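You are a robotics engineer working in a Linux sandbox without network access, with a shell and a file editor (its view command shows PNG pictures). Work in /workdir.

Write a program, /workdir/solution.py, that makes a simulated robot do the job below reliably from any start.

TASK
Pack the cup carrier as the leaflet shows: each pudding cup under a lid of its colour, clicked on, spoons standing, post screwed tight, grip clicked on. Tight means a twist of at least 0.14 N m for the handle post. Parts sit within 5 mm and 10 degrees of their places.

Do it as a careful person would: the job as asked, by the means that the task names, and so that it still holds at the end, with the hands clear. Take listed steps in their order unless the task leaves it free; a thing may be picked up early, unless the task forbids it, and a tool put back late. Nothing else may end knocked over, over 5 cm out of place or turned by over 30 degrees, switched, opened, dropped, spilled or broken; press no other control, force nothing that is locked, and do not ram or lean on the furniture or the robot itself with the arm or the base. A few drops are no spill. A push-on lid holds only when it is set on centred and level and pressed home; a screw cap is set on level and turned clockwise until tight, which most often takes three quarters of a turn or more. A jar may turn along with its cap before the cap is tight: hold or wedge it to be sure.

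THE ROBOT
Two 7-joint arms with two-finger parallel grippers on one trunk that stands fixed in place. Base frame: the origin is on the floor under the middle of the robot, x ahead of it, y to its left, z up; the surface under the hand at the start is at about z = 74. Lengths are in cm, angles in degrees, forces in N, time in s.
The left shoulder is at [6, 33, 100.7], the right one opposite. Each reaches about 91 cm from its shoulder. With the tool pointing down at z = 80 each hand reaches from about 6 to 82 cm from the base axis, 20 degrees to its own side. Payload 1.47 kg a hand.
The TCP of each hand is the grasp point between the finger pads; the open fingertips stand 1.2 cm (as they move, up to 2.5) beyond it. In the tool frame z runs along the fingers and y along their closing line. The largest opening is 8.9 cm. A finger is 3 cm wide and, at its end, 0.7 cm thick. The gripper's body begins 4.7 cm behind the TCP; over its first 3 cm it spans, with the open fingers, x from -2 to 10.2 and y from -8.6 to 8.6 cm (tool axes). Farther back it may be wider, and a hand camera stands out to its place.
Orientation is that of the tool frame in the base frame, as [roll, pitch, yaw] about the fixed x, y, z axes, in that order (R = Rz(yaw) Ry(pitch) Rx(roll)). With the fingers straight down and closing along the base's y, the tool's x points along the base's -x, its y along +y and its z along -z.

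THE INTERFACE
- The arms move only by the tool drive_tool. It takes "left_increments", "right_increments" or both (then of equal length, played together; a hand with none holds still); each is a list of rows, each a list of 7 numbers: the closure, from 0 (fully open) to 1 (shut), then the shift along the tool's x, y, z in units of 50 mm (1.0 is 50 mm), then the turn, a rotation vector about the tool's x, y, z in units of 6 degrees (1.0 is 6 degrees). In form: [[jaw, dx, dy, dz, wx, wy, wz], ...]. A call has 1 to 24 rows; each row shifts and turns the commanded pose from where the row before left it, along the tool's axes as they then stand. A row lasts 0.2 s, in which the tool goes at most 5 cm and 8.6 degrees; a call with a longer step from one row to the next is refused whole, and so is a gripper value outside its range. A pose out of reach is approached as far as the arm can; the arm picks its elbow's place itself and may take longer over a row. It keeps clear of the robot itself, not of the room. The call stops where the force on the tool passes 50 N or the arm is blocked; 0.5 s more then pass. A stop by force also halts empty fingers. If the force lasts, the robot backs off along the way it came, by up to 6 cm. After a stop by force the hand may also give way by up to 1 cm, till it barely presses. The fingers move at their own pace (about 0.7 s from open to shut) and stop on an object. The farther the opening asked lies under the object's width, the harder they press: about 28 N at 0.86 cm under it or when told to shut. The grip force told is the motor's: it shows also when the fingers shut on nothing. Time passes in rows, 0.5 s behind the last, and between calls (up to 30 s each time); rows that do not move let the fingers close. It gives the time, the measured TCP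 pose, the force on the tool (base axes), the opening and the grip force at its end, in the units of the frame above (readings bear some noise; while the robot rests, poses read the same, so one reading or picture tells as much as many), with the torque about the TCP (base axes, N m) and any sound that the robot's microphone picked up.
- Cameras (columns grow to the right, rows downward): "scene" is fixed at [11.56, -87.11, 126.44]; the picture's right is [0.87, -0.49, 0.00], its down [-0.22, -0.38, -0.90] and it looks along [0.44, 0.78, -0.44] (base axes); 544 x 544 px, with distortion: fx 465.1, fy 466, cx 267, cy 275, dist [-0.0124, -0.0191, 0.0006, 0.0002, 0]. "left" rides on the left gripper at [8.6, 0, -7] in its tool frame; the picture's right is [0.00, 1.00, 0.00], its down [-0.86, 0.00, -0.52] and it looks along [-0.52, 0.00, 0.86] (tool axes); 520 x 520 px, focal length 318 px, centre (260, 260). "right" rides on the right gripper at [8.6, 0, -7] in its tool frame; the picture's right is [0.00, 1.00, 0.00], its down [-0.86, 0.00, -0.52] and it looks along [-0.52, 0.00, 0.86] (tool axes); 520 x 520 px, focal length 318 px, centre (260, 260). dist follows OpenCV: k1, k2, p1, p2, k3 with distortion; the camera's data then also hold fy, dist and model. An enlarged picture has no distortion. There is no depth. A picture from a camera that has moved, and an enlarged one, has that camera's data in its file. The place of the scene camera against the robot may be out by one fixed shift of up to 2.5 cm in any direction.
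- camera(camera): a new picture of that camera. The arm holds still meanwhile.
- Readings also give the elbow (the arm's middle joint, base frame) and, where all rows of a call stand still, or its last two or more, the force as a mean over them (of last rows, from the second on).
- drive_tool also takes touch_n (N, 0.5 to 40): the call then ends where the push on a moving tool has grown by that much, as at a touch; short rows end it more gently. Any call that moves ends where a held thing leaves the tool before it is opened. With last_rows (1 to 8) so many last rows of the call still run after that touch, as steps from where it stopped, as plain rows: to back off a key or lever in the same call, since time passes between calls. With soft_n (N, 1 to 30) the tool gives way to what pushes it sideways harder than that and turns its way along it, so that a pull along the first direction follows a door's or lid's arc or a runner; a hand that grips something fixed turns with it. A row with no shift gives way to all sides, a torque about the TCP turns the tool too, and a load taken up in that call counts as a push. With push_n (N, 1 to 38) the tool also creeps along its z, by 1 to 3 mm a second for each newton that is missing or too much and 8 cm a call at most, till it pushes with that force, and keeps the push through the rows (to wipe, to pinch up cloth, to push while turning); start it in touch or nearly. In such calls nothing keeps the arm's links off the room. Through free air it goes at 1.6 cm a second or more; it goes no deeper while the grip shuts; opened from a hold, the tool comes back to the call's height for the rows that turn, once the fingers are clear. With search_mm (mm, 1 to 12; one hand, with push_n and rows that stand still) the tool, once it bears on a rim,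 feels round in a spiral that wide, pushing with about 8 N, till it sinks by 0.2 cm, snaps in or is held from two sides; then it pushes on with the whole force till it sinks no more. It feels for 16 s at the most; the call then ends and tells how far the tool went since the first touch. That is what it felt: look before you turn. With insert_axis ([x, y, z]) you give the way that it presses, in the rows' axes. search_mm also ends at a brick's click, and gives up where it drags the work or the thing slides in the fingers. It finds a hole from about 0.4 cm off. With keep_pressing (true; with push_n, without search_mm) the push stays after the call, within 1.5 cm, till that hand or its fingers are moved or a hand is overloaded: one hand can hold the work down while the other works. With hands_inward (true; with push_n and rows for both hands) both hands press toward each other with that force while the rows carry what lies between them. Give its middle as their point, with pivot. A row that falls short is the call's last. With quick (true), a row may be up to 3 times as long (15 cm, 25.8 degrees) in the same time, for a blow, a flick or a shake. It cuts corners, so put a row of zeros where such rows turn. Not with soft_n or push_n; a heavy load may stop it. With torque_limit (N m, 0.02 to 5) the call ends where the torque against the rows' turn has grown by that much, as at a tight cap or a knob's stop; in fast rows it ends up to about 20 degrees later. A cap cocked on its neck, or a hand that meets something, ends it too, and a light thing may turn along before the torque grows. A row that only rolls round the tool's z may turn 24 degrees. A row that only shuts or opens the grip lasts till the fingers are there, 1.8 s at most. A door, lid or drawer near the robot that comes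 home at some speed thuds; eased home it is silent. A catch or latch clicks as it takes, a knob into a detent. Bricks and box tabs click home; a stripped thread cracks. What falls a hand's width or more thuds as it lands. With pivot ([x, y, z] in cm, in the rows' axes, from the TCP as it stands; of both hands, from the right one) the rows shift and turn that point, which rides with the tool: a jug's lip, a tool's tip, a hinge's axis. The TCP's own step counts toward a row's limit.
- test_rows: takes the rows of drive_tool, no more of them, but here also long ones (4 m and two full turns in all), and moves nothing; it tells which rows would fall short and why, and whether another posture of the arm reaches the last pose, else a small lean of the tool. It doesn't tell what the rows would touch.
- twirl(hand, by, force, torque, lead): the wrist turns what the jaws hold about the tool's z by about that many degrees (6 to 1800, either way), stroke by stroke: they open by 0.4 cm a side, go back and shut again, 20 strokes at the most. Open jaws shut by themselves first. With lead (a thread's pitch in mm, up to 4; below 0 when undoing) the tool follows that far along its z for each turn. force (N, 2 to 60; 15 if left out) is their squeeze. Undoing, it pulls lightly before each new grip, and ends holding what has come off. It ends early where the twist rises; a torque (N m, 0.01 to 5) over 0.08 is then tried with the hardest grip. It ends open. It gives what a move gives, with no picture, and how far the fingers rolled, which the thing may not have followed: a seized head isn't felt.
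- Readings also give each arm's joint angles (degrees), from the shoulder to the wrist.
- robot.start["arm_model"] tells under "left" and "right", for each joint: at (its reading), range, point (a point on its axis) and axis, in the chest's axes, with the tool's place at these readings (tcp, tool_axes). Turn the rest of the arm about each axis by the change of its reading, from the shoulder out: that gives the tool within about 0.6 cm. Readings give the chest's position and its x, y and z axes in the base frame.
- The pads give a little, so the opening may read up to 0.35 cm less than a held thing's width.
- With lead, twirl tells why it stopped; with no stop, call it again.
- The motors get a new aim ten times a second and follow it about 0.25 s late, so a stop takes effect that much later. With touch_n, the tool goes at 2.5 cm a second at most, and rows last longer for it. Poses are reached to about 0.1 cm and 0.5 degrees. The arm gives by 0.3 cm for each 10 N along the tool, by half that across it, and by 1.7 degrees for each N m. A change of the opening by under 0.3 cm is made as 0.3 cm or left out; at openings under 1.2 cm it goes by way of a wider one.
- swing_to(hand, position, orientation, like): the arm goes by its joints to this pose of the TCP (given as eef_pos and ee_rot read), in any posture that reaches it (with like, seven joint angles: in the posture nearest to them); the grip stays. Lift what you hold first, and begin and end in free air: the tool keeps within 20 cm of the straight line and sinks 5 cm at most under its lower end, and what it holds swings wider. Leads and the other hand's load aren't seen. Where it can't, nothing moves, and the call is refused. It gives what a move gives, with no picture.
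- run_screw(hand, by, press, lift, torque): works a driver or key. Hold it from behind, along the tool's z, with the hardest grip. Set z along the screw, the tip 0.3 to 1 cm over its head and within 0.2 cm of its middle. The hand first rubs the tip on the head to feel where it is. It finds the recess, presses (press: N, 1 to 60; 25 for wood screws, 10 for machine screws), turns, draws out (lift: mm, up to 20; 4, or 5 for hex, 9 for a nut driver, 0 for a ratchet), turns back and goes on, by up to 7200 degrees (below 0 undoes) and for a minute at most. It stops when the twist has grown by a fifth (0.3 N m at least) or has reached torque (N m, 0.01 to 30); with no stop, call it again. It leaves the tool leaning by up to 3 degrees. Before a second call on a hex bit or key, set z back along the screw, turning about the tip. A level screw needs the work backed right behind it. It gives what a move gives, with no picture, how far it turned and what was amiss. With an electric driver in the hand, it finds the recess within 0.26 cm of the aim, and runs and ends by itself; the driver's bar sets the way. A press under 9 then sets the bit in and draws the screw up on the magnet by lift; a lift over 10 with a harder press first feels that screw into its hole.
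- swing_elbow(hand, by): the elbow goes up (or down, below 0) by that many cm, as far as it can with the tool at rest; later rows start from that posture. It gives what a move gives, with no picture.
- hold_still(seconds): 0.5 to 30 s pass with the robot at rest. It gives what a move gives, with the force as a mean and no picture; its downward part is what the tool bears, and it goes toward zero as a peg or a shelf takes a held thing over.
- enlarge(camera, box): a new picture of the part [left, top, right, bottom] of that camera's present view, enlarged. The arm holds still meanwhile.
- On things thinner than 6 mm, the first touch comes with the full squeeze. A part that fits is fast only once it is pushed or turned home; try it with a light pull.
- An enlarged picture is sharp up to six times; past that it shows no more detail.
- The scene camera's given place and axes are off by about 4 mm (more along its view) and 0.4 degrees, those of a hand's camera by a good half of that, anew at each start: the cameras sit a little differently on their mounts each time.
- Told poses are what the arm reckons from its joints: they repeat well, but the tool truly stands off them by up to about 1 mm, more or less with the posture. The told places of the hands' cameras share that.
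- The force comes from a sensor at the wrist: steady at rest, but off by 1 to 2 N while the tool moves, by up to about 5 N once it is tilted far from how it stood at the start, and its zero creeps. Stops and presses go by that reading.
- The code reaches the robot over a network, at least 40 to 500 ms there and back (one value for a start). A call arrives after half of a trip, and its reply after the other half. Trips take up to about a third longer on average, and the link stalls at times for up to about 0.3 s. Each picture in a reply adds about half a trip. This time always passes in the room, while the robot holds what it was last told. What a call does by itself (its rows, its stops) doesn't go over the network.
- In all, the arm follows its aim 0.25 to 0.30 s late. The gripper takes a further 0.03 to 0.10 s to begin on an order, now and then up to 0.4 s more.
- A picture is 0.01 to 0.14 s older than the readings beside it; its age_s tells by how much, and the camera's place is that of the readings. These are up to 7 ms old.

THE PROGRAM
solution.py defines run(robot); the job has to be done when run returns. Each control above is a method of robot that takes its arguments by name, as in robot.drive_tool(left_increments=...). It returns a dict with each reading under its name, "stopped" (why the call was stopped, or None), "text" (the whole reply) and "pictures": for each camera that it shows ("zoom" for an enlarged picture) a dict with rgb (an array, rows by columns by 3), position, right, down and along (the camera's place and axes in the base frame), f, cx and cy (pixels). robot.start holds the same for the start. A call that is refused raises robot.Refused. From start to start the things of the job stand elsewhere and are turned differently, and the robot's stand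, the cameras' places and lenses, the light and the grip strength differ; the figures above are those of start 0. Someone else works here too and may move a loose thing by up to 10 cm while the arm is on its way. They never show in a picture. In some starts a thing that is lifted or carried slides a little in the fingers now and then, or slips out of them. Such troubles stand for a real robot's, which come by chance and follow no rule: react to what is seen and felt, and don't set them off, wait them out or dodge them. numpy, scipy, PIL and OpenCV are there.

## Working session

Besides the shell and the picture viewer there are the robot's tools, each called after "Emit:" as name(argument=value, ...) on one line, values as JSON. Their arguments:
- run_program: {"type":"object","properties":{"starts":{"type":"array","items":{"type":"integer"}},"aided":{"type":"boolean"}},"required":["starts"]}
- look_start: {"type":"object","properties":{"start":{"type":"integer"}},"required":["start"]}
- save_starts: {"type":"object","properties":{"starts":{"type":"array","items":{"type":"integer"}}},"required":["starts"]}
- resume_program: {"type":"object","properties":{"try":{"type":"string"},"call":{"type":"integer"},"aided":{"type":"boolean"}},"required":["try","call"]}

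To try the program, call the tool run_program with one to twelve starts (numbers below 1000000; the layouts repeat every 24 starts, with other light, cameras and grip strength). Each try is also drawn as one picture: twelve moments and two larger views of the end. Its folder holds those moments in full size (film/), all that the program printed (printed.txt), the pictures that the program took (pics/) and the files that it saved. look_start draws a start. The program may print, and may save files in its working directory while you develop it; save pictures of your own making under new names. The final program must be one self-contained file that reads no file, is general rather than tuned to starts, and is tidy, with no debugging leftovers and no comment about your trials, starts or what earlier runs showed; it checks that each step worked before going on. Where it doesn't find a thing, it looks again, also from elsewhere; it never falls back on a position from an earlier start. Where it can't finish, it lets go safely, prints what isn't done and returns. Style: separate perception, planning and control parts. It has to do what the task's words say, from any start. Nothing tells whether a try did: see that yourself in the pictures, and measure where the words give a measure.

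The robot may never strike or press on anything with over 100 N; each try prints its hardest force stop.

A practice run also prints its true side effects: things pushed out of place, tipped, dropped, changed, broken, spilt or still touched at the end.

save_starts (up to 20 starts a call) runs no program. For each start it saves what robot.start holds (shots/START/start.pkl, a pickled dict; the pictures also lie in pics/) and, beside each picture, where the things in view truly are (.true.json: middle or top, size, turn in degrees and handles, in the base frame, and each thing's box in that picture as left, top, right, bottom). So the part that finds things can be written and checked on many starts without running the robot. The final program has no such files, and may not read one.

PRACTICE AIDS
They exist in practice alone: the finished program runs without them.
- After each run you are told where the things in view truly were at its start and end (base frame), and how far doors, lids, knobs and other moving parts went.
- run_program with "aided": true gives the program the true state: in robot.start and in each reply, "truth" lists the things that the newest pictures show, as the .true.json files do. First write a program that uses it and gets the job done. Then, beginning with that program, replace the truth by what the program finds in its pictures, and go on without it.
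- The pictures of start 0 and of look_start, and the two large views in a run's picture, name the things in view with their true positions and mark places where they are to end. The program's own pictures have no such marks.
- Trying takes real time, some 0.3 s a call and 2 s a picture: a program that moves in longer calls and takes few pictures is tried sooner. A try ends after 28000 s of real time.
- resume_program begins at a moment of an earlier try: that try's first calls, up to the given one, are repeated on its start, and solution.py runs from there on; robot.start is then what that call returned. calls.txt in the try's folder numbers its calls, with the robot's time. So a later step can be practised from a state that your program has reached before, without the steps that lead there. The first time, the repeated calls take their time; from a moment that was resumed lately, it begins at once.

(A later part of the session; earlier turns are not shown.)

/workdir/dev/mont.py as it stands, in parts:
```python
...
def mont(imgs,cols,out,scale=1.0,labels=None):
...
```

```bash
cd /workdir; ls; ls dev dev/src runs; cat dev/src/00_head.py dev/src/10_geometry.py dev/src/20_robot_model.py
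```

```text
dev
pics
runs
shots
solution.py
start0
view
dev:
base.py
e1.py
meas.py
mini.py
mont.py
src
tools.py

dev/src:
00_head.py
10_geometry.py
20_robot_model.py

runs:
003_start0
004_start0
005_start0
006_start0
007_start1
007_start13
008_start0
008_start1
008_start10
008_start12
008_start13
008_start2
008_start3
008_start4
008_start5
008_start6
008_start7
008_start8
"""Packs the cup carrier as its leaflet shows: cups, lids, spoons, handle post, grip."""

import itertools
import math
from collections import namedtuple

import cv2
import numpy as np
from scipy.ndimage import gaussian_filter1d
from scipy.spatial.transform import Rotation
# ======================================================================================
# Geometry (centimetres and degrees, in the robot's base frame unless said otherwise)
# ======================================================================================

X, Y, Z = np.eye(3)
POINTING_DOWN = np.diag([1.0, -1.0, -1.0])  # fingers down, hand camera on the far side


def unit(v):
    return v / max(np.linalg.norm(v), 1e-9)


def flat(v):
    return np.array([v[0], v[1], 0.0])


def wrap(angle):
    return (angle + 180.0) % 360.0 - 180.0


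def bearing(v):
    return math.degrees(math.atan2(v[1], v[0]))


def toward(angle):
    return np.array([math.cos(math.radians(angle)), math.sin(math.radians(angle)), 0.0])


def angle_between(a, b):
    return math.degrees(math.acos(np.clip(unit(a) @ unit(b), -1.0, 1.0)))


def turn(vector):
    """Rotation matrix of a rotation vector."""
    return cv2.Rodrigues(np.radians(np.asarray(vector, float)))[0]


def turn_of(matrix):
    """Rotation vector of a rotation matrix."""
    return Rotation.from_matrix(matrix).as_rotvec(degrees=True)


def swing(a, b):
    """Rotation vector of the shortest turn from direction a to direction b."""
    axis = np.cross(a, b)
    if np.linalg.norm(axis) < 1e-9:
        axis = np.cross(a, X if abs(a[0]) < 0.9 else Y)
    return unit(axis) * angle_between(a, b)


class Pose:
    """A rigid transform; calling it maps points."""

    def __init__(self, p=(0.0, 0.0, 0.0), R=None):
        self.p = np.array(p, float)
        self.R = np.eye(3) if R is None else R

    def __matmul__(self, other):
        return Pose(self(other.p), self.R @ other.R)

    def __call__(self, points):
        return np.asarray(points, float) @ self.R.T + self.p

    def inverse(self):
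        return Pose(-self.R.T @ self.p, self.R.T)

    def moved(self, shift):
        return Pose(self.p + shift, self.R)

    def turned(self, vector, pivot=None):
        pivot, R = self.p if pivot is None else pivot, turn(vector)
        return Pose(pivot + R @ (self.p - pivot), R @ self.R)

    @property
    def axis(self):
        return self.R[:, 2]

    @property
    def tilt(self):
        return angle_between(self.axis, Z)

    @property
    def yaw(self):
        return bearing(turn(swing(self.axis, Z)) @ self.R[:, 0])


def upright(p, yaw=0.0):
    return Pose(p, turn(yaw * Z))


def tool_pose(p, heading, lean=(0.0, 0.0, 0.0)):
    """Tool pose from its heading (the side its camera is on) and its lean off the vertical."""
    return Pose(p, turn(heading * Z) @ turn(lean) @ POINTING_DOWN)


def heading_and_lean(tool):
    lean = swing(-Z, tool.axis)
    heading = bearing(turn(-lean) @ tool.R[:, 0])
    return heading, turn(-heading * Z) @ lean


def box_distance(points, low, high):
    """Signed distance of each point to the nearest of some axis-aligned boxes."""
    over = np.abs(points[:, None] - (low + high) / 2) - (high - low) / 2
    return (np.linalg.norm(np.maximum(over, 0), axis=2) + np.minimum(over.max(2), 0)).min(1)
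# ======================================================================================
# Model of the robot
# ======================================================================================

MAX_OPENING = 8.89
WRIST_ROLL_LIMIT = 155.0


def fingertip(opening):
    """How far the fingertips stand beyond the TCP; the fingers swing on a linkage."""
    return math.sqrt(5.5 ** 2 - (opening / 2 - 0.9) ** 2) - 2.98


def hand_boxes(opening):
    """The hand as (low, high) corners of boxes in the tool frame; the first four are the finger ends."""
    half, tip = opening / 2, fingertip(opening)
    boxes = []
    for width, thick, back, front in ((1.5, 0.75, 1.3, 0.0), (1.5, 1.2, 3.2, 1.3), (1.7, 2.4, 4.8, 3.2),
                                      (1.7, 4.2, 9.0, 4.8)):
        boxes.append(((-width, half, tip - back), (width, half + thick, tip - front)))
        boxes.append(((-width, -half - thick, tip - back), (width, -half, tip - front)))
    boxes += [((-2.6, -5.4, -9.0), (2.6, 5.4, -4.7)), ((-3.9, -5.4, -14.0), (3.9, 5.4, -9.0)),
              ((-5.0, -5.0, -30.0), (5.0, 5.0, -14.0)), ((-5.8, -2.0, -12.0), (-2.5, 2.0, -6.6)),
              ((3.0, -2.2, -13.0), (11.2, 2.2, -5.9))]
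    boxes = np.array(boxes)
    return boxes[:, 0], boxes[:, 1]


def box_corners(low, high):
    picks = np.array(list(itertools.product((0, 1), repeat=3)))
    return low[:, None] + picks * (high - low)[:, None]


Posture = namedtuple("Posture", "slack roll bend elbow wrist")


class Arm:
    """Reach of one arm with its elbow up."""

    def __init__(self, side, start):
        model = start["arm_model"][side]
        points, axes = np.array(model["point"]), np.array(model["axis"])
        tcp, tool_z = np.array(model["tcp"]), np.array(model["tool_axes"])[2]
        self.side = side
        self.shoulder = points[1] + np.array(start["chest position"])
        self.upper = np.linalg.norm(points[3] - points[1])
        self.fore = np.linalg.norm(points[4] - points[3])
        self.crank = math.radians(min(angle_between(s * axes[4], points[4] - points[3]) for s in (1, -1)))
        self.length = (tcp - points[5]) @ tool_z
        self.offset = np.linalg.norm(tcp - points[5] - self.length * tool_z)
        self.roll_sign = -np.sign(axes[6] @ tool_z)

    def azimuth(self, tool):
        return bearing(tool.p - self.length * tool.axis - self.shoulder)

    def posture(self, tool):
        """Spare reach, roll and bend of the wrist, and the places of elbow and wrist for a tool pose."""
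        z = tool.axis
        flange = tool.p - self.length * z
        outward = across = unit(np.cross(z, np.cross(Z, flange - self.shoulder)))
        for _ in range(4):
            wrist = flange - self.offset * across
            span = wrist - self.shoulder
            distance, ahead = np.linalg.norm(span), unit(flat(span))
            cosine = (self.fore ** 2 + distance ** 2 - self.upper ** 2) / (2 * self.fore * distance)
            slope = math.asin(span[2] / distance) - math.acos(np.clip(cosine, -1, 1))
            forearm = ahead * math.cos(slope - self.crank) + Z * math.sin(slope - self.crank)
            aside = forearm - z * (forearm @ z)
            sign = 1.0 if aside @ outward >= 0 else -1.0
            across = unit(sign * aside + 0.15 * outward)
        roll = math.degrees(math.atan2(-np.cross(across, tool.R[:, 0]) @ z, across @ tool.R[:, 0]))
        elbow = wrist - self.fore * (ahead * math.cos(slope) + Z * math.sin(slope))
        return Posture(self.upper + self.fore - distance, roll, sign * angle_between(forearm, z), elbow, wrist)

    def reaches(self, tool, slack=0.8):
        posture = self.posture(tool)
        return slack <= posture.slack <= 40 and abs(posture.roll) <= WRIST_ROLL_LIMIT and -60 < posture.bend < 140

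    def unwound_heading(self, tool, roll=None):
        """The tool's heading, with as many full turns as the wrist's roll stands for."""
        roll = self.posture(tool).roll if roll is None else roll
        near = self.azimuth(tool) + roll
        return near + wrap(heading_and_lean(tool)[0] - near)

    def sweep(self, a, b, step=4.5, swivel=8.0, roll=None):
        """Poses on the straight way from a to b; the wrist rolls the way round that its joint allows."""
        heading_a, heading_b = self.unwound_heading(a, roll), self.unwound_heading(b)
        lean_a, lean_b = heading_and_lean(a)[1], heading_and_lean(b)[1]
        turning = math.hypot(heading_b - heading_a, np.linalg.norm(lean_b - lean_a))
        count = max(1, math.ceil(max(np.linalg.norm(b.p - a.p) / step, turning / swivel)))
        while True:
            poses = [tool_pose(a.p + t * (b.p - a.p), heading_a + t * (heading_b - heading_a),
                               lean_a + t * (lean_b - lean_a)) for t in np.arange(1, count + 1) / count]
            if all(np.linalg.norm(turn_of(u.R.T @ v.R)) < swivel + 0.3 for u, v in zip([a] + poses, poses)):
                return poses
            count += 1 + count // 8
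```

```bash
cd /workdir; cat dev/mini.py; cat dev/tools.py dev/mont.py; cat dev/meas.py; for d in runs/008_*; do echo $d; cat $d/log.txt | head -5 | cut -c1-200; done
```

```text
import pickle,sys
class MiniHand:
    def __init__(s,robot,side):
        s.robot=robot;s.side=side;s.arm=Arm(side,robot.start);s.read(robot.start);s.aim=s.pose;s.jaw=0
        pic=robot.start['pictures'][side]
        s.mount=s.pose.inverse()@Pose(pic['position'],np.stack([pic['right'],pic['down'],pic['along']],1))
        s.shots=[]
    def read(s,r):
        s.last=r;s.pose=Pose(r[s.side+'_eef_pos'],Rotation.from_euler('xyz',r[s.side+'_ee_rot'],degrees=True).as_matrix());s.q=r[s.side+'_joint angles'];s.w=r[s.side+'_grip_width']
    def go(s,T,jaw=None):
        if jaw is not None:s.jaw=jaw
        poses=s.arm.sweep(s.aim,T,roll=s.arm.roll_sign*s.q[6]);rows=[]
        for u,v in zip([s.aim]+poses,poses):
            d=u.inverse()@v;rows.append([s.jaw,*map(float,d.p/5),*map(float,turn_of(d.R)/6)])
        for i in range(0,len(rows),24):
            r=s.robot.drive_tool(**{s.side+'_increments':rows[i:i+24]});s.read(r)
        if np.linalg.norm(s.pose.p-T.p)>.5: print(r['text'])
        s.aim=T if np.linalg.norm(s.pose.p-T.p)<.5 else s.pose;po=s.arm.posture(T)
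        print(s.side,T.p.round(1),'err',(s.pose.p-T.p).round(2),turn_of(s.pose.R@T.R.T).round(1),'q',s.q,'model slack %.1f roll %.0f bend %.0f'%po[:3],r['stopped'],r['clock'])
    def shot(s,tag):
        r=s.robot.camera(camera=s.side);s.shots.append(dict(tag=tag,side=s.side,pic=r['pictures'][s.side],p=s.pose.p,R=s.pose.R,w=s.w,truth=r.get('truth')))
    def campose(s,c,heading,lean):
        T=tool_pose((0,0,0),heading,lean);return T.moved(np.array(c)-(T@s.mount).p)
def run(robot):
    sys.stdout=open('log.txt','w')
    L=MiniHand(robot,'left');R=MiniHand(robot,'right')
    sp=[t['centre'] for t in robot.start['truth'] if 'spoon' in t['name']] if 'truth' in robot.start else []
    sp=np.array(sp); C=np.array([sp[0,0]-9,(sp[:,1].max()+sp[:,1].min())/2-26.25,76.4])
    print(L.mount.p,turn_of(L.mount.R),R.mount.p,turn_of(R.mount.R))
    R.go(tool_pose([38,-45,104],0))
    for H,ys,sg in ((L,C[1]+np.array([42,26,10]),1),(R,C[1]-np.array([38,22,6]),-1)):
        for y in ys:
            H.go(H.campose([C[0]-1,y,118],0,[0,-31,0]));H.shot('survey')
        az=bearing(C-H.arm.shoulder)
        for dh in (-115,0,115):
            for lean in range(0,45,5):
                T=tool_pose((0,0,0),az+dh).turned(-lean*toward(az+90));cam=T@H.mount
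                T=T.moved(C-cam.p-29*cam.R@unit(np.array([0,-.1,1])))
                if H.arm.reaches(T,2.0):break
            H.go(T);H.shot('calib')
        H.go(tool_pose([38,sg*45,104],0))
    pickle.dump(dict(shots=L.shots+R.shots,start=robot.start),open('data.pkl','wb'))
import json,glob,cv2,numpy as np,sys,os
sys.path.insert(0,'/workdir/dev')
from mont import mont
def loadpic(path):
    path=path[:-4] if path.endswith('.png') else path
    c=json.load(open(path+'.json'))
    for k in ('position','right','down','along'): c[k]=np.array(c[k],float)
    c['rgb']=cv2.imread(path+'.png')[:,:,::-1].copy()
    return c
def ray(c,u,v):
    d=c['along']+c['right']*(u-c['cx'])/c['f']+c['down']*(v-c['cy'])/c['f']; return d/np.linalg.norm(d)
def onplane(c,u,v,k,val):
    d=ray(c,u,v); return c['position']+d*(val-c['position'][k])/d[k]
def tri(obs):
    A=np.zeros((3,3));b=np.zeros(3)
    for c,u,v in obs:
        d=ray(c,u,v);M=np.eye(3)-np.outer(d,d);A+=M;b+=M@c['position']
    return np.linalg.solve(A,b)
def ortho(c,o,ex,ey,w,h,res=0.02):
    """picture resampled on the plane through o"""
    X,Y=np.meshgrid(np.arange(0,w,res),np.arange(0,h,res))
    P=np.array(o,float)+X[...,None]*np.array(ex,float)+Y[...,None]*np.array(ey,float)-c['position']
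    z=P@c['along'];u=c['cx']+c['f']*(P@c['right'])/z;v=c['cy']+c['f']*(P@c['down'])/z
    im=cv2.remap(c['rgb'][:,:,::-1],u.astype('f4')-.5,v.astype('f4')-.5,cv2.INTER_CUBIC)
    return im
def grid(im,res,step=1.0):
    im=im.copy()
    for k in np.arange(0,im.shape[1]*res,step):
        x=int(round(k/res)); im[:,x:x+1]=im[:,x:x+1]*0.6+np.array([0,100,0]); cv2.putText(im,'%g'%k,(x+2,im.shape[0]-4),0,.4,(0,255,0))
    for k in np.arange(0,im.shape[0]*res,step):
        y=int(round(k/res)); im[y:y+1]=im[y:y+1]*0.6+np.array([0,100,0]); cv2.putText(im,'%g'%k,(2,y+12),0,.4,(0,255,0))
    return im
import sys,cv2,numpy as np
def mont(imgs,cols,out,scale=1.0,labels=None):
    ims=[]
    for k,i in enumerate(imgs):
        im=cv2.imread(i) if isinstance(i,str) else i.copy()
        if scale!=1: im=cv2.resize(im,None,fx=scale,fy=scale,interpolation=cv2.INTER_CUBIC if scale>1 else cv2.INTER_AREA)
        lab=labels[k] if labels else (i.split('/')[-1][:-4] if isinstance(i,str) else '')
        cv2.putText(im,str(lab),(4,16),0,0.5,(0,255,0),1)
        ims.append(im)
    h=max(i.shape[0] for i in ims);w=max(i.shape[1] for i in ims)
    rows=(len(ims)+cols-1)//cols
    M=np.zeros((rows*h,cols*w,3),np.uint8)
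    for k,i in enumerate(ims):
        M[k//cols*h:k//cols*h+i.shape[0],k%cols*w:k%cols*w+i.shape[1]]=i
    cv2.imwrite(out,M)
if __name__=='__main__':
    mont(sys.argv[4:],int(sys.argv[2]),sys.argv[1],float(sys.argv[3]))
from tools import *
from scipy.spatial.transform import Rotation as Rot
from scipy.optimize import least_squares
from scipy.ndimage import gaussian_filter1d
def camof(c,dl):
    R=np.stack([c['right'],c['down'],c['along']],1); U,_,V=np.linalg.svd(R); R=U@V
    return c['position']+R@dl[:3], R@Rot.from_rotvec(np.radians(dl[3:6])).as_matrix()
def prj(c,dl,P):
    p,R=camof(c,dl); q=(P-p)@R; k=1+(dl[6] if len(dl)>6 else 0)
    return np.stack([c['cx']+k*c['f']*q[:,0]/q[:,2],c['cy']+k*c['f']*q[:,1]/q[:,2]],1)
def circ(cx,cy,z,r,n=40,a0=0,a1=360):
    a=np.radians(np.linspace(a0,a1,n,endpoint=False)); o=np.stack([np.cos(a),np.sin(a),0*a],1)
    return np.array([cx,cy,z])+r*o, np.stack([-np.sin(a),np.cos(a),0*a],1), o
def search(c,uv,n,L,pol):
    g=c['rgb'].astype('f4').mean(2); s=np.arange(-L-2,L+2.01,.25); t=np.stack([-n[:,1],n[:,0]],1)
    pr=0
    for k in (-1,0,1):
        q=uv[:,None]+s[None,:,None]*n[:,None]+k*t[:,None]-.5
        pr=pr+cv2.remap(g,q[...,0].astype('f4'),q[...,1].astype('f4'),cv2.INTER_LINEAR)/3
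    d=gaussian_filter1d(pr,2.5,axis=1,order=1)*4
    d=np.where(pol[:,None]==0,abs(d),-d*pol[:,None]); d[:,abs(s)>L]=0
    i=d.argmax(1).clip(1,len(s)-2); r=np.arange(len(i)); a,b,e=d[r,i-1],d[r,i],d[r,i+1]
    off=s[i]+.25*np.clip(.5*(a-e)/(a-2*b+e-1e-9),-1,1)
    ok=(b>3)&(abs(s[i])<L-.2)&(uv.min(1)>4)&(uv.max(1)<516)
    return off,ok
def fit(model,x0,free,views,Ls=(6,4,3,2,2),draw=None,fixcam=False):
    x=dict(x0)
    for L in Ls:
        obs=[]
        for c in views:
            dl=np.array([x['d%d'%i] for i in range(7)]); P,T,O,pol=model(x,c)
            uv=prj(c,dl,P); t=prj(c,dl,P+.01*T)-uv; t/=np.linalg.norm(t,axis=1)[:,None]; n=np.stack([-t[:,1],t[:,0]],1)
            n*=np.sign(((prj(c,dl,P+.01*O)-uv)*n).sum(1))[:,None]
            off,ok=search(c,uv,n,L*(c['f']/318)**.7,pol); obs.append((uv+off[:,None]*n,n,ok))
        def res(v):
            y=dict(x); y.update(zip(free,v)); dl=np.array([y['d%d'%i] for i in range(7)])
            return np.concatenate([((prj(c,dl,model(y,c)[0])-e)*n).sum(1)[ok] for c,(e,n,ok) in zip(views,obs)])
        r=least_squares(res,[x[k] for k in free],loss='cauchy',f_scale=max(.4,L/8),diff_step=None); x.update(zip(free,r.x))
    print('med',np.median(abs(r.fun)),len(r.fun)); print({k:round(float(x[k]),3) for k in free})
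    if draw:
        ims=[]
        for c in views:
            im=cv2.resize(c['rgb'][:,:,::-1],None,fx=2,fy=2,interpolation=cv2.INTER_CUBIC)
            for u,v in prj(c,np.array([x['d%d'%i] for i in range(7)]),model(x,c)[0]): cv2.circle(im,(int((u*2-.5)*16),int((v*2-.5)*16)),12,(0,0,255),-1,16,4)
            ims.append(im)
        mont(ims[:4],2,draw,0.9)
    return x
def carrier(x,c):
    out=[]
    def add(t,pol): out.append((*t,np.full(len(t[0]),pol)))
    for i in (-1,1):
        for j in (-1,0,1):
            add(circ(i*x['rx'],j*x['ry'],x['rh'],x['ro']),1); add(circ(i*x['rx'],j*x['ry'],x['rh'],x['ri']),-1)
    for sx,sy in [(i*x['sx'],j*x['sy']) for i in(-1,1) for j in (-1,1)]+[(0,x['se']),(0,-x['se'])]:
        add(circ(sx,sy,x['sh'],x['so'],20),1); add(circ(sx,sy,x['hh'],x['si'],20),-1)
    s=np.linspace(-.9,.9,30)[:,None]
    for sg in (-1,1):
        add((np.array([sg*x['px'],0,x['ph']])+s*[0,x['py'],0],s*0+[0,1,0],s*0+[sg,0,0]),1)
        add((np.array([0,sg*x['py'],x['ph']])+s*[x['px'],0,0],s*0+[1,0,0],s*0+[0,sg,0]),1)
    P,T,O,pol=[np.concatenate(k) for k in zip(*out)]
    R=Rot.from_euler('z',x['yaw'],degrees=True).as_matrix()
    return P@R.T+[x['x'],x['y'],x['z']],T@R.T,O@R.T,pol
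if __name__=='__main__':
    d='/workdir/runs/005_start0/pics/'
    V=[loadpic(d+n) for n in ('034_right','037_zoom','035_zoom','014_right','005_right','009_right','029_right','036_zoom')]
    x=dict(x=60.95,y=-7.85,z=75.6,yaw=0,rx=4.55,ry=8.05,rh=2.2,ro=2.65,ri=2.3,sx=7.45,sy=4.05,se=12.45,sh=2.5,so=.8,hh=2.3,si=.46,px=8.72,py=13.47,ph=.25,**{'d%d'%i:0 for i in range(7)})
    x=fit(carrier,x,['x','y','z','yaw'],[V[i] for i in (0,3,4,5,6)],Ls=(8,6,4))
    x=fit(carrier,x,[k for k in x if k not in('z','d6')],[V[i] for i in (0,3,4,5,6)],Ls=(4,3,2))
    x=fit(carrier,x,[k for k in x if k not in('z','d6')],V,Ls=(3,2,1.5,1.5),draw='/workdir/view/a.png')
    fit(carrier,x,[k for k in x if k not in('z',)],V,Ls=(1.5,1.5))
runs/008_start0
[ 8.53  0.08 -7.01] [-24.37506102 -24.41813256  87.59889391] [ 8.46789265 -0.02039897 -7.01478994] [-24.32522055 -24.46820784  87.66537931]
right [ 38. -45. 104.] err [-0.04 -0.05 -0.09] [-0.1  0.2  0.1] q [19.2, -32.3, -31.1, 129.9, -16.4, 79.2, -4.6] model slack 26.3 roll 21 bend 76 None 5.3
left [ 56.3  34.1 107.6] err [-0.02  0.03  0.04] [ 0.1 -0.2  0.1] q [2.1, -17.3, -3.3, 129.0, -0.8, 37.1, -0.7] model slack 25.5 roll -2 bend 37 None 10.6
left [ 56.3  18.1 107.6] err [-0.03 -0.05 -0.04] [ 0.3 -0.2  0.3] q [4.4, -12.4, 14.2, 123.4, -11.0, 39.6, 25.9] model slack 23.1 roll 27 bend 40 None 12.3
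left [ 56.3   2.1 107.6] err [0.03 0.   0.01] [ 0.3 -0.2  0.3] q [10.7, 3.6, 27.3, 105.0, -27.1, 49.5, 51.4] model slack 16.0 roll 48 bend 49 None 14.0
runs/008_start1
[ 8.63       -0.0776953  -7.05014634] [-24.38833673 -24.51367714  87.56141221] [ 8.69  0.04 -7.  ] [-24.41546111 -24.5621936   87.54514364]
right [ 38. -45. 104.] err [-0.07 -0.02 -0.1 ] [ 0.2 -0.  -0.3] q [21.5, -33.3, -32.7, 130.0, -17.4, 79.4, -3.2] model slack 26.3 roll 21 bend 76 None 5.3
left [ 61.2  38.9 107.5] err [-0.02 -0.09 -0.  ] [-0.2 -0.  -0. ] q [22.4, -7.8, -28.1, 118.8, -0.2, 37.3, -6.4] model slack 21.2 roll -10 bend 37 None 10.5
left [ 61.2  22.9 107.5] err [-0.01 -0.02 -0.04] [ 0. -0.  0.] q [26.4, -5.6, -13.9, 117.1, -12.3, 38.6, 19.8] model slack 20.5 roll 17 bend 38 None 12.3
left [ 61.2   6.9 107.5] err [0.07 0.05 0.02] [0.  0.  0.1] q [33.2, 5.8, -4.1, 102.9, -20.1, 45.5, 40.2] model slack 15.1 roll 39 bend 46 None 14.0
runs/008_start10
[ 8.62754237  0.05146159 -6.97559778] [-24.51746612 -24.47395332  87.63757462] [ 8.49223929  0.05       -7.00518892] [-24.55678793 -24.46851241  87.67602265]
right [ 38. -45. 104.] err [ 0.01 -0.03  0.09] [ 0.4 -0.  -0.1] q [-1.2, -27.9, -15.7, 130.0, -7.1, 77.2, -13.6] model slack 26.3 roll 21 bend 76 None 5.2
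left [ 61.2  39.1 107.6] err [ 0.    0.05 -0.05] [0.  0.  0.1] q [10.5, -7.2, -17.0, 118.8, 2.3, 37.3, -8.3] model slack 21.2 roll -10 bend 38 None 10.5
left [ 61.2  23.1 107.6] err [-0.02  0.03 -0.07] [0.2 0.1 0.2] q [15.5, -5.5, -3.5, 117.1, -10.7, 38.6, 18.6] model slack 20.6 roll 17 bend 38 None 12.1
left [ 61.2   7.1 107.6] err [0.03 0.15 0.  ] [ 0.1  0.1 -0. ] q [23.2, 5.6, 6.2, 103.0, -21.3, 45.9, 40.7] model slack 15.2 roll 39 bend 46 None 14.6
runs/008_start12
[ 8.57 -0.06 -7.04] [-24.43308131 -24.57420681  87.52016954] [ 8.64  0.01 -7.  ] [-24.49489595 -24.58419452  87.51094044]
right [ 38. -45. 104.] err [-0.06 -0.11 -0.04] [ 0.3 -0.  -0.3] q [-9.2, -27.2, -9.5, 130.4, -4.1, 76.6, -16.4] model slack 26.3 roll 21 bend 76 None 5.4
left [ 56.3  43.9 107.6] err [ 0.16  0.01 -0.02] [0.1 0.  0.1] q [8.2, -15.2, -20.8, 125.8, 2.4, 38.1, -14.9] model slack 24.3 roll -21 bend 39 None 10.7
left [ 56.3  27.9 107.6] err [ 0.13 -0.04 -0.07] [ 0.1 -0.1  0.2] q [9.6, -16.4, -2.5, 128.2, -7.5, 37.5, 11.9] model slack 25.3 roll 10 bend 38 None 12.5
left [ 56.3  11.9 107.6] err [ 0.13 -0.04 -0.09] [ 0.2 -0.1  0.2] q [12.8, -7.1, 13.3, 117.7, -17.8, 42.4, 37.0] model slack 20.9 roll 36 bend 43 None 14.1
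runs/008_start13
[ 8.47014418 -0.07521693 -6.97      ] [-24.43958286 -24.47666912  87.5772324 ] [ 8.5877696  -0.11224332 -7.01481395] [-24.47915389 -24.45421724  87.50766415]
right [ 38. -45. 104.] err [0.05 0.04 0.11] [ 0.1 -0.  -0.3] q [17.9, -31.8, -30.0, 129.7, -15.5, 79.0, -4.9] model slack 26.3 roll 21 bend 76 None 5.3
left [ 56.3  23.9 107.7] err [ 0.03 -0.07 -0.02] [-0.   0.2 -0. ] q [-13.7, -16.6, 23.7, 126.5, 1.7, 38.4, 9.8] model slack 24.5 roll 17 bend 39 None 10.8
left [ 56.3   7.9 107.7] err [-0.01 -0.02 -0.06] [ 0.1  0.2 -0. ] q [-12.3, -4.4, 42.2, 113.2, -17.4, 44.5, 40.1] model slack 19.0 roll 41 bend 45 None 13.0
left [ 56.3  -8.1 107.7] err [ 0.07 -0.   -0.01] [ 0.1  0.3 -0. ] q [8.1, 23.6, 48.4, 84.6, -46.1, 64.9, 66.1] model slack 9.8 roll 55 bend 56 None 15.2
runs/008_start2
[ 8.52  0.03 -7.05] [-24.40627629 -24.40067684  87.61031025] [ 8.50005687 -0.02516465 -7.        ] [-24.42828944 -24.39594822  87.62529622]
right [ 38. -45. 104.] err [ 0.01 -0.05  0.13] [ 0.2 -0.1 -0.2] q [-9.2, -27.2, -9.3, 130.1, -4.1, 76.8, -16.4] model slack 26.3 roll 21 bend 76 None 5.3
left [ 56.3  44.  107.6] err [ 0.05  0.02 -0.07] [-0.2 -0.2 -0. ] q [34.1, -20.4, -44.1, 125.8, -12.4, 38.7, -4.4] model slack 24.2 roll -21 bend 39 None 10.6
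left [ 56.3  28.  107.6] err [ 0.04 -0.05  0.04] [0.2 0.  0.2] q [34.9, -18.3, -25.5, 127.5, -19.5, 39.5, 20.3] model slack 25.2 roll 10 bend 38 None 12.3
left [ 56.3  12.  107.6] err [ 0.02 -0.13  0.06] [0.2 0.  0.2] q [38.6, -7.1, -11.2, 117.2, -22.1, 43.8, 39.8] model slack 20.9 roll 36 bend 43 None 14.1
runs/008_start3
[ 8.59016145  0.07279005 -7.0001377 ] [-24.42375559 -24.45116081  87.56688426] [ 8.47  0.04 -7.01] [-24.39090513 -24.46146429  87.55491786]
right [ 38. -45. 104.] err [ 0.01 -0.03 -0.02] [ 0.2 -0.1 -0.4] q [-4.7, -27.7, -12.9, 130.4, -5.9, 76.7, -14.4] model slack 26.3 roll 21 bend 76 None 5.3
left [ 61.2  34.1 107.6] err [ 0.01 -0.02 -0.05] [-0.   0.  -0.1] q [37.6, -9.5, -36.9, 119.4, -8.9, 37.4, 5.0] model slack 21.5 roll -2 bend 37 None 10.6
left [ 61.2  18.1 107.6] err [0.01 0.06 0.  ] [0.1 0.  0.2] q [41.3, -3.2, -23.3, 113.8, -16.2, 40.5, 27.5] model slack 19.3 roll 25 bend 40 None 12.3
left [ 61.2   2.1 107.6] err [ 0.03  0.13 -0.05] [ 0.   0.  -0.1] q [47.4, 11.1, -15.1, 96.3, -18.3, 47.9, 42.5] model slack 12.7 roll 43 bend 49 None 14.9
runs/008_start4
[ 8.5198474  -0.08261773 -7.02015489] [-24.39011783 -24.42103082  87.47619424] [ 8.6477346  -0.07       -7.03510385] [-24.40378999 -24.39055216  87.49991415]
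right [ 38. -45. 104.] err [-0.04 -0.01  0.07] [ 0.2 -0.  -0.3] q [19.8, -32.6, -31.4, 129.7, -16.4, 79.4, -4.0] model slack 26.3 roll 21 bend 76 None 5.3
left [ 56.3  28.9 107.6] err [0.01 0.   0.02] [-0.1 -0.1  0. ] q [6.8, -16.7, -1.2, 128.3, -5.1, 37.6, 8.8] model slack 25.3 roll 8 bend 38 None 10.6
left [ 56.3  12.9 107.6] err [0.05 0.03 0.03] [ 0. -0.  0.] q [9.7, -8.3, 15.0, 118.8, -15.9, 41.9, 34.4] model slack 21.2 roll 35 bend 42 None 12.4
left [ 56.3  -3.1 107.6] err [0.1  0.03 0.06] [ 0. -0.  0.] q [19.2, 10.7, 24.8, 96.2, -31.3, 54.2, 56.9] model slack 13.0 roll 52 bend 52 None 14.3
runs/008_start5
[ 8.63765163  0.075097   -7.01508622] [-24.41295519 -24.15898144  87.74459008] [ 8.53218687  0.09565156 -6.97549554] [-24.39426032 -24.25831607  87.64700384]
right [ 38. -45. 104.] err [-0.04  0.04  0.05] [-0.  -0.3 -0.3] q [-17.6, -27.2, -2.4, 130.7, -1.0, 76.2, -19.2] model slack 26.3 roll 21 bend 76 None 5.2
left [ 56.2  44.1 107.5] err [-0.04 -0.08  0.04] [-0.1  0.1  0. ] q [16.5, -16.6, -28.4, 126.0, -1.8, 38.5, -11.9] model slack 24.3 roll -21 bend 39 None 10.5
left [ 56.2  28.1 107.5] err [0.   0.03 0.02] [0.1 0.1 0.2] q [17.1, -16.9, -9.6, 128.2, -10.6, 38.2, 13.7] model slack 25.4 roll 9 bend 38 None 12.1
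left [ 56.2  12.1 107.5] err [ 0.01 -0.06  0.  ] [-0.   0.1  0.1] q [20.6, -7.4, 5.8, 118.0, -18.7, 42.8, 37.4] model slack 21.0 roll 36 bend 43 None 13.7
runs/008_start6
[ 8.58019207 -0.04004978 -7.02      ] [-24.36577282 -24.40466487  87.5773777 ] [ 8.72009144  0.04478065 -6.96      ] [-24.35568754 -24.45546303  87.64556869]
right [ 38. -45. 104.] err [-0.03 -0.05 -0.01] [ 0.1 -0.1 -0.1] q [22.0, -33.4, -33.0, 129.9, -17.7, 79.5, -3.2] model slack 26.3 roll 21 bend 76 None 5.2
left [ 61.3  34.  107.6] err [-0.01 -0.02 -0.06] [-0.1 -0.2 -0.1] q [12.4, -7.8, -12.9, 119.8, -2.0, 36.7, 0.3] model slack 21.5 roll -2 bend 37 None 10.4
left [ 61.3  18.  107.6] err [ 0.08  0.04 -0.01] [ 0.  -0.1  0.1] q [17.7, -2.9, -0.1, 113.9, -14.1, 39.8, 26.2] model slack 19.3 roll 25 bend 40 None 11.9
left [ 61.3   2.  107.6] err [ 0.03 -0.01  0.02] [-0.  -0.1 -0. ] q [26.9, 11.2, 7.9, 95.6, -24.6, 49.4, 46.5] model slack 12.6 roll 43 bend 49 None 13.5
runs/008_start7
[ 8.49        0.02225219 -7.01997185] [-24.38557342 -24.4634851   87.62478077] [ 8.51 -0.08 -7.02] [-24.45604325 -24.46042245  87.64457353]
right [ 38. -45. 104.] err [ 0.   -0.05 -0.1 ] [ 0.1 -0.2 -0.2] q [27.6, -35.6, -36.9, 129.8, -20.6, 80.5, -0.2] model slack 26.3 roll 21 bend 76 None 5.2
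left [ 56.3  24.  107.6] err [0.05 0.05 0.05] [ 0.2 -0.1 -0.2] q [15.5, -15.2, -3.3, 126.5, -11.5, 38.7, 18.8] model slack 24.6 roll 17 bend 39 None 10.5
left [ 56.3   8.  107.6] err [-0.02 -0.02  0.04] [ 0.3 -0.1 -0. ] q [19.8, -3.4, 11.1, 113.2, -21.4, 45.0, 42.7] model slack 19.0 roll 41 bend 45 None 12.2
left [ 56.3  -8.  107.6] err [ 0.05 -0.01  0.1 ] [ 0.2 -0.1  0. ] q [31.0, 17.7, 17.8, 86.2, -32.9, 58.7, 59.8] model slack 9.9 roll 55 bend 56 None 14.0
runs/008_start8
[ 8.63  0.03 -7.03] [-24.54069923 -24.39396896  87.56225172] [ 8.59  0.07 -7.04] [-24.51224587 -24.41296775  87.54761231]
right [ 38. -45. 104.] err [-0.05 -0.04  0.1 ] [ 0.3 -0.1 -0.3] q [3.9, -28.9, -19.7, 130.2, -9.3, 77.4, -11.2] model slack 26.3 roll 21 bend 76 None 5.3
left [ 61.2  34.  107.5] err [ 0.01  0.01 -0.07] [ 0.1 -0.2  0.1] q [-6.7, -7.7, 5.2, 119.9, 2.1, 36.5, -2.6] model slack 21.6 roll -2 bend 37 None 10.6
left [ 61.2  18.  107.5] err [ 0.06  0.01 -0.05] [ 0.1 -0.3  0.4] q [-0.8, -3.2, 18.0, 114.3, -13.0, 39.5, 25.7] model slack 19.3 roll 25 bend 40 None 12.4
left [ 61.2   2.  107.5] err [ 0.05 -0.   -0.1 ] [ 0.2 -0.1  0.2] q [11.3, 12.3, 25.5, 95.4, -29.9, 50.9, 49.8] model slack 12.7 roll 43 bend 49 None 14.2
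```

```bash
cd /workdir; cat > dev/data.py <<'E'
import pickle,glob,sys,numpy as np,cv2
sys.path.insert(0,'/workdir/dev')
from mont import mont
def load(k):
    f=sorted(glob.glob('/workdir/runs/*_start%d/data.pkl'%k))[-1]
    return pickle.load(open(f,'rb'))
E
python - <<'E'
import sys; sys.path.insert(0,'dev')
from data import *
d=load(1)
ims=[s['pic']['rgb'][:,:,::-1] for s in d['shots']]
mont(ims,4,'view/a.png',0.8,labels=['%d %s'%(i,s['side']) for i,s in enumerate(d['shots'])])
print(d['shots'][0]['truth'][:3])
E
```

```text
[{'name': 'yellow pudding cup', 'centre': [57.3, 23.6, 78.1], 'size': [5.1, 5.1, 5.0], 'yaw': -84.0, 'tilt': 0, 'foot_top_z': [75.6, 80.6]}, {'name': 'teal sundae spoon', 'centre': [75.0, 34.0, 81.1], 'size': [2.2, 0.8, 11.1], 'yaw': -90.0, 'tilt': 0, 'foot_top_z': [75.6, 86.7]}, {'name': 'pink pudding cup', 'centre': [56.1, 16.0, 78.1], 'size': [5.1, 5.1, 5.0], 'yaw': 122.0, 'tilt': 0, 'foot_top_z': [75.6, 80.6]}]
```

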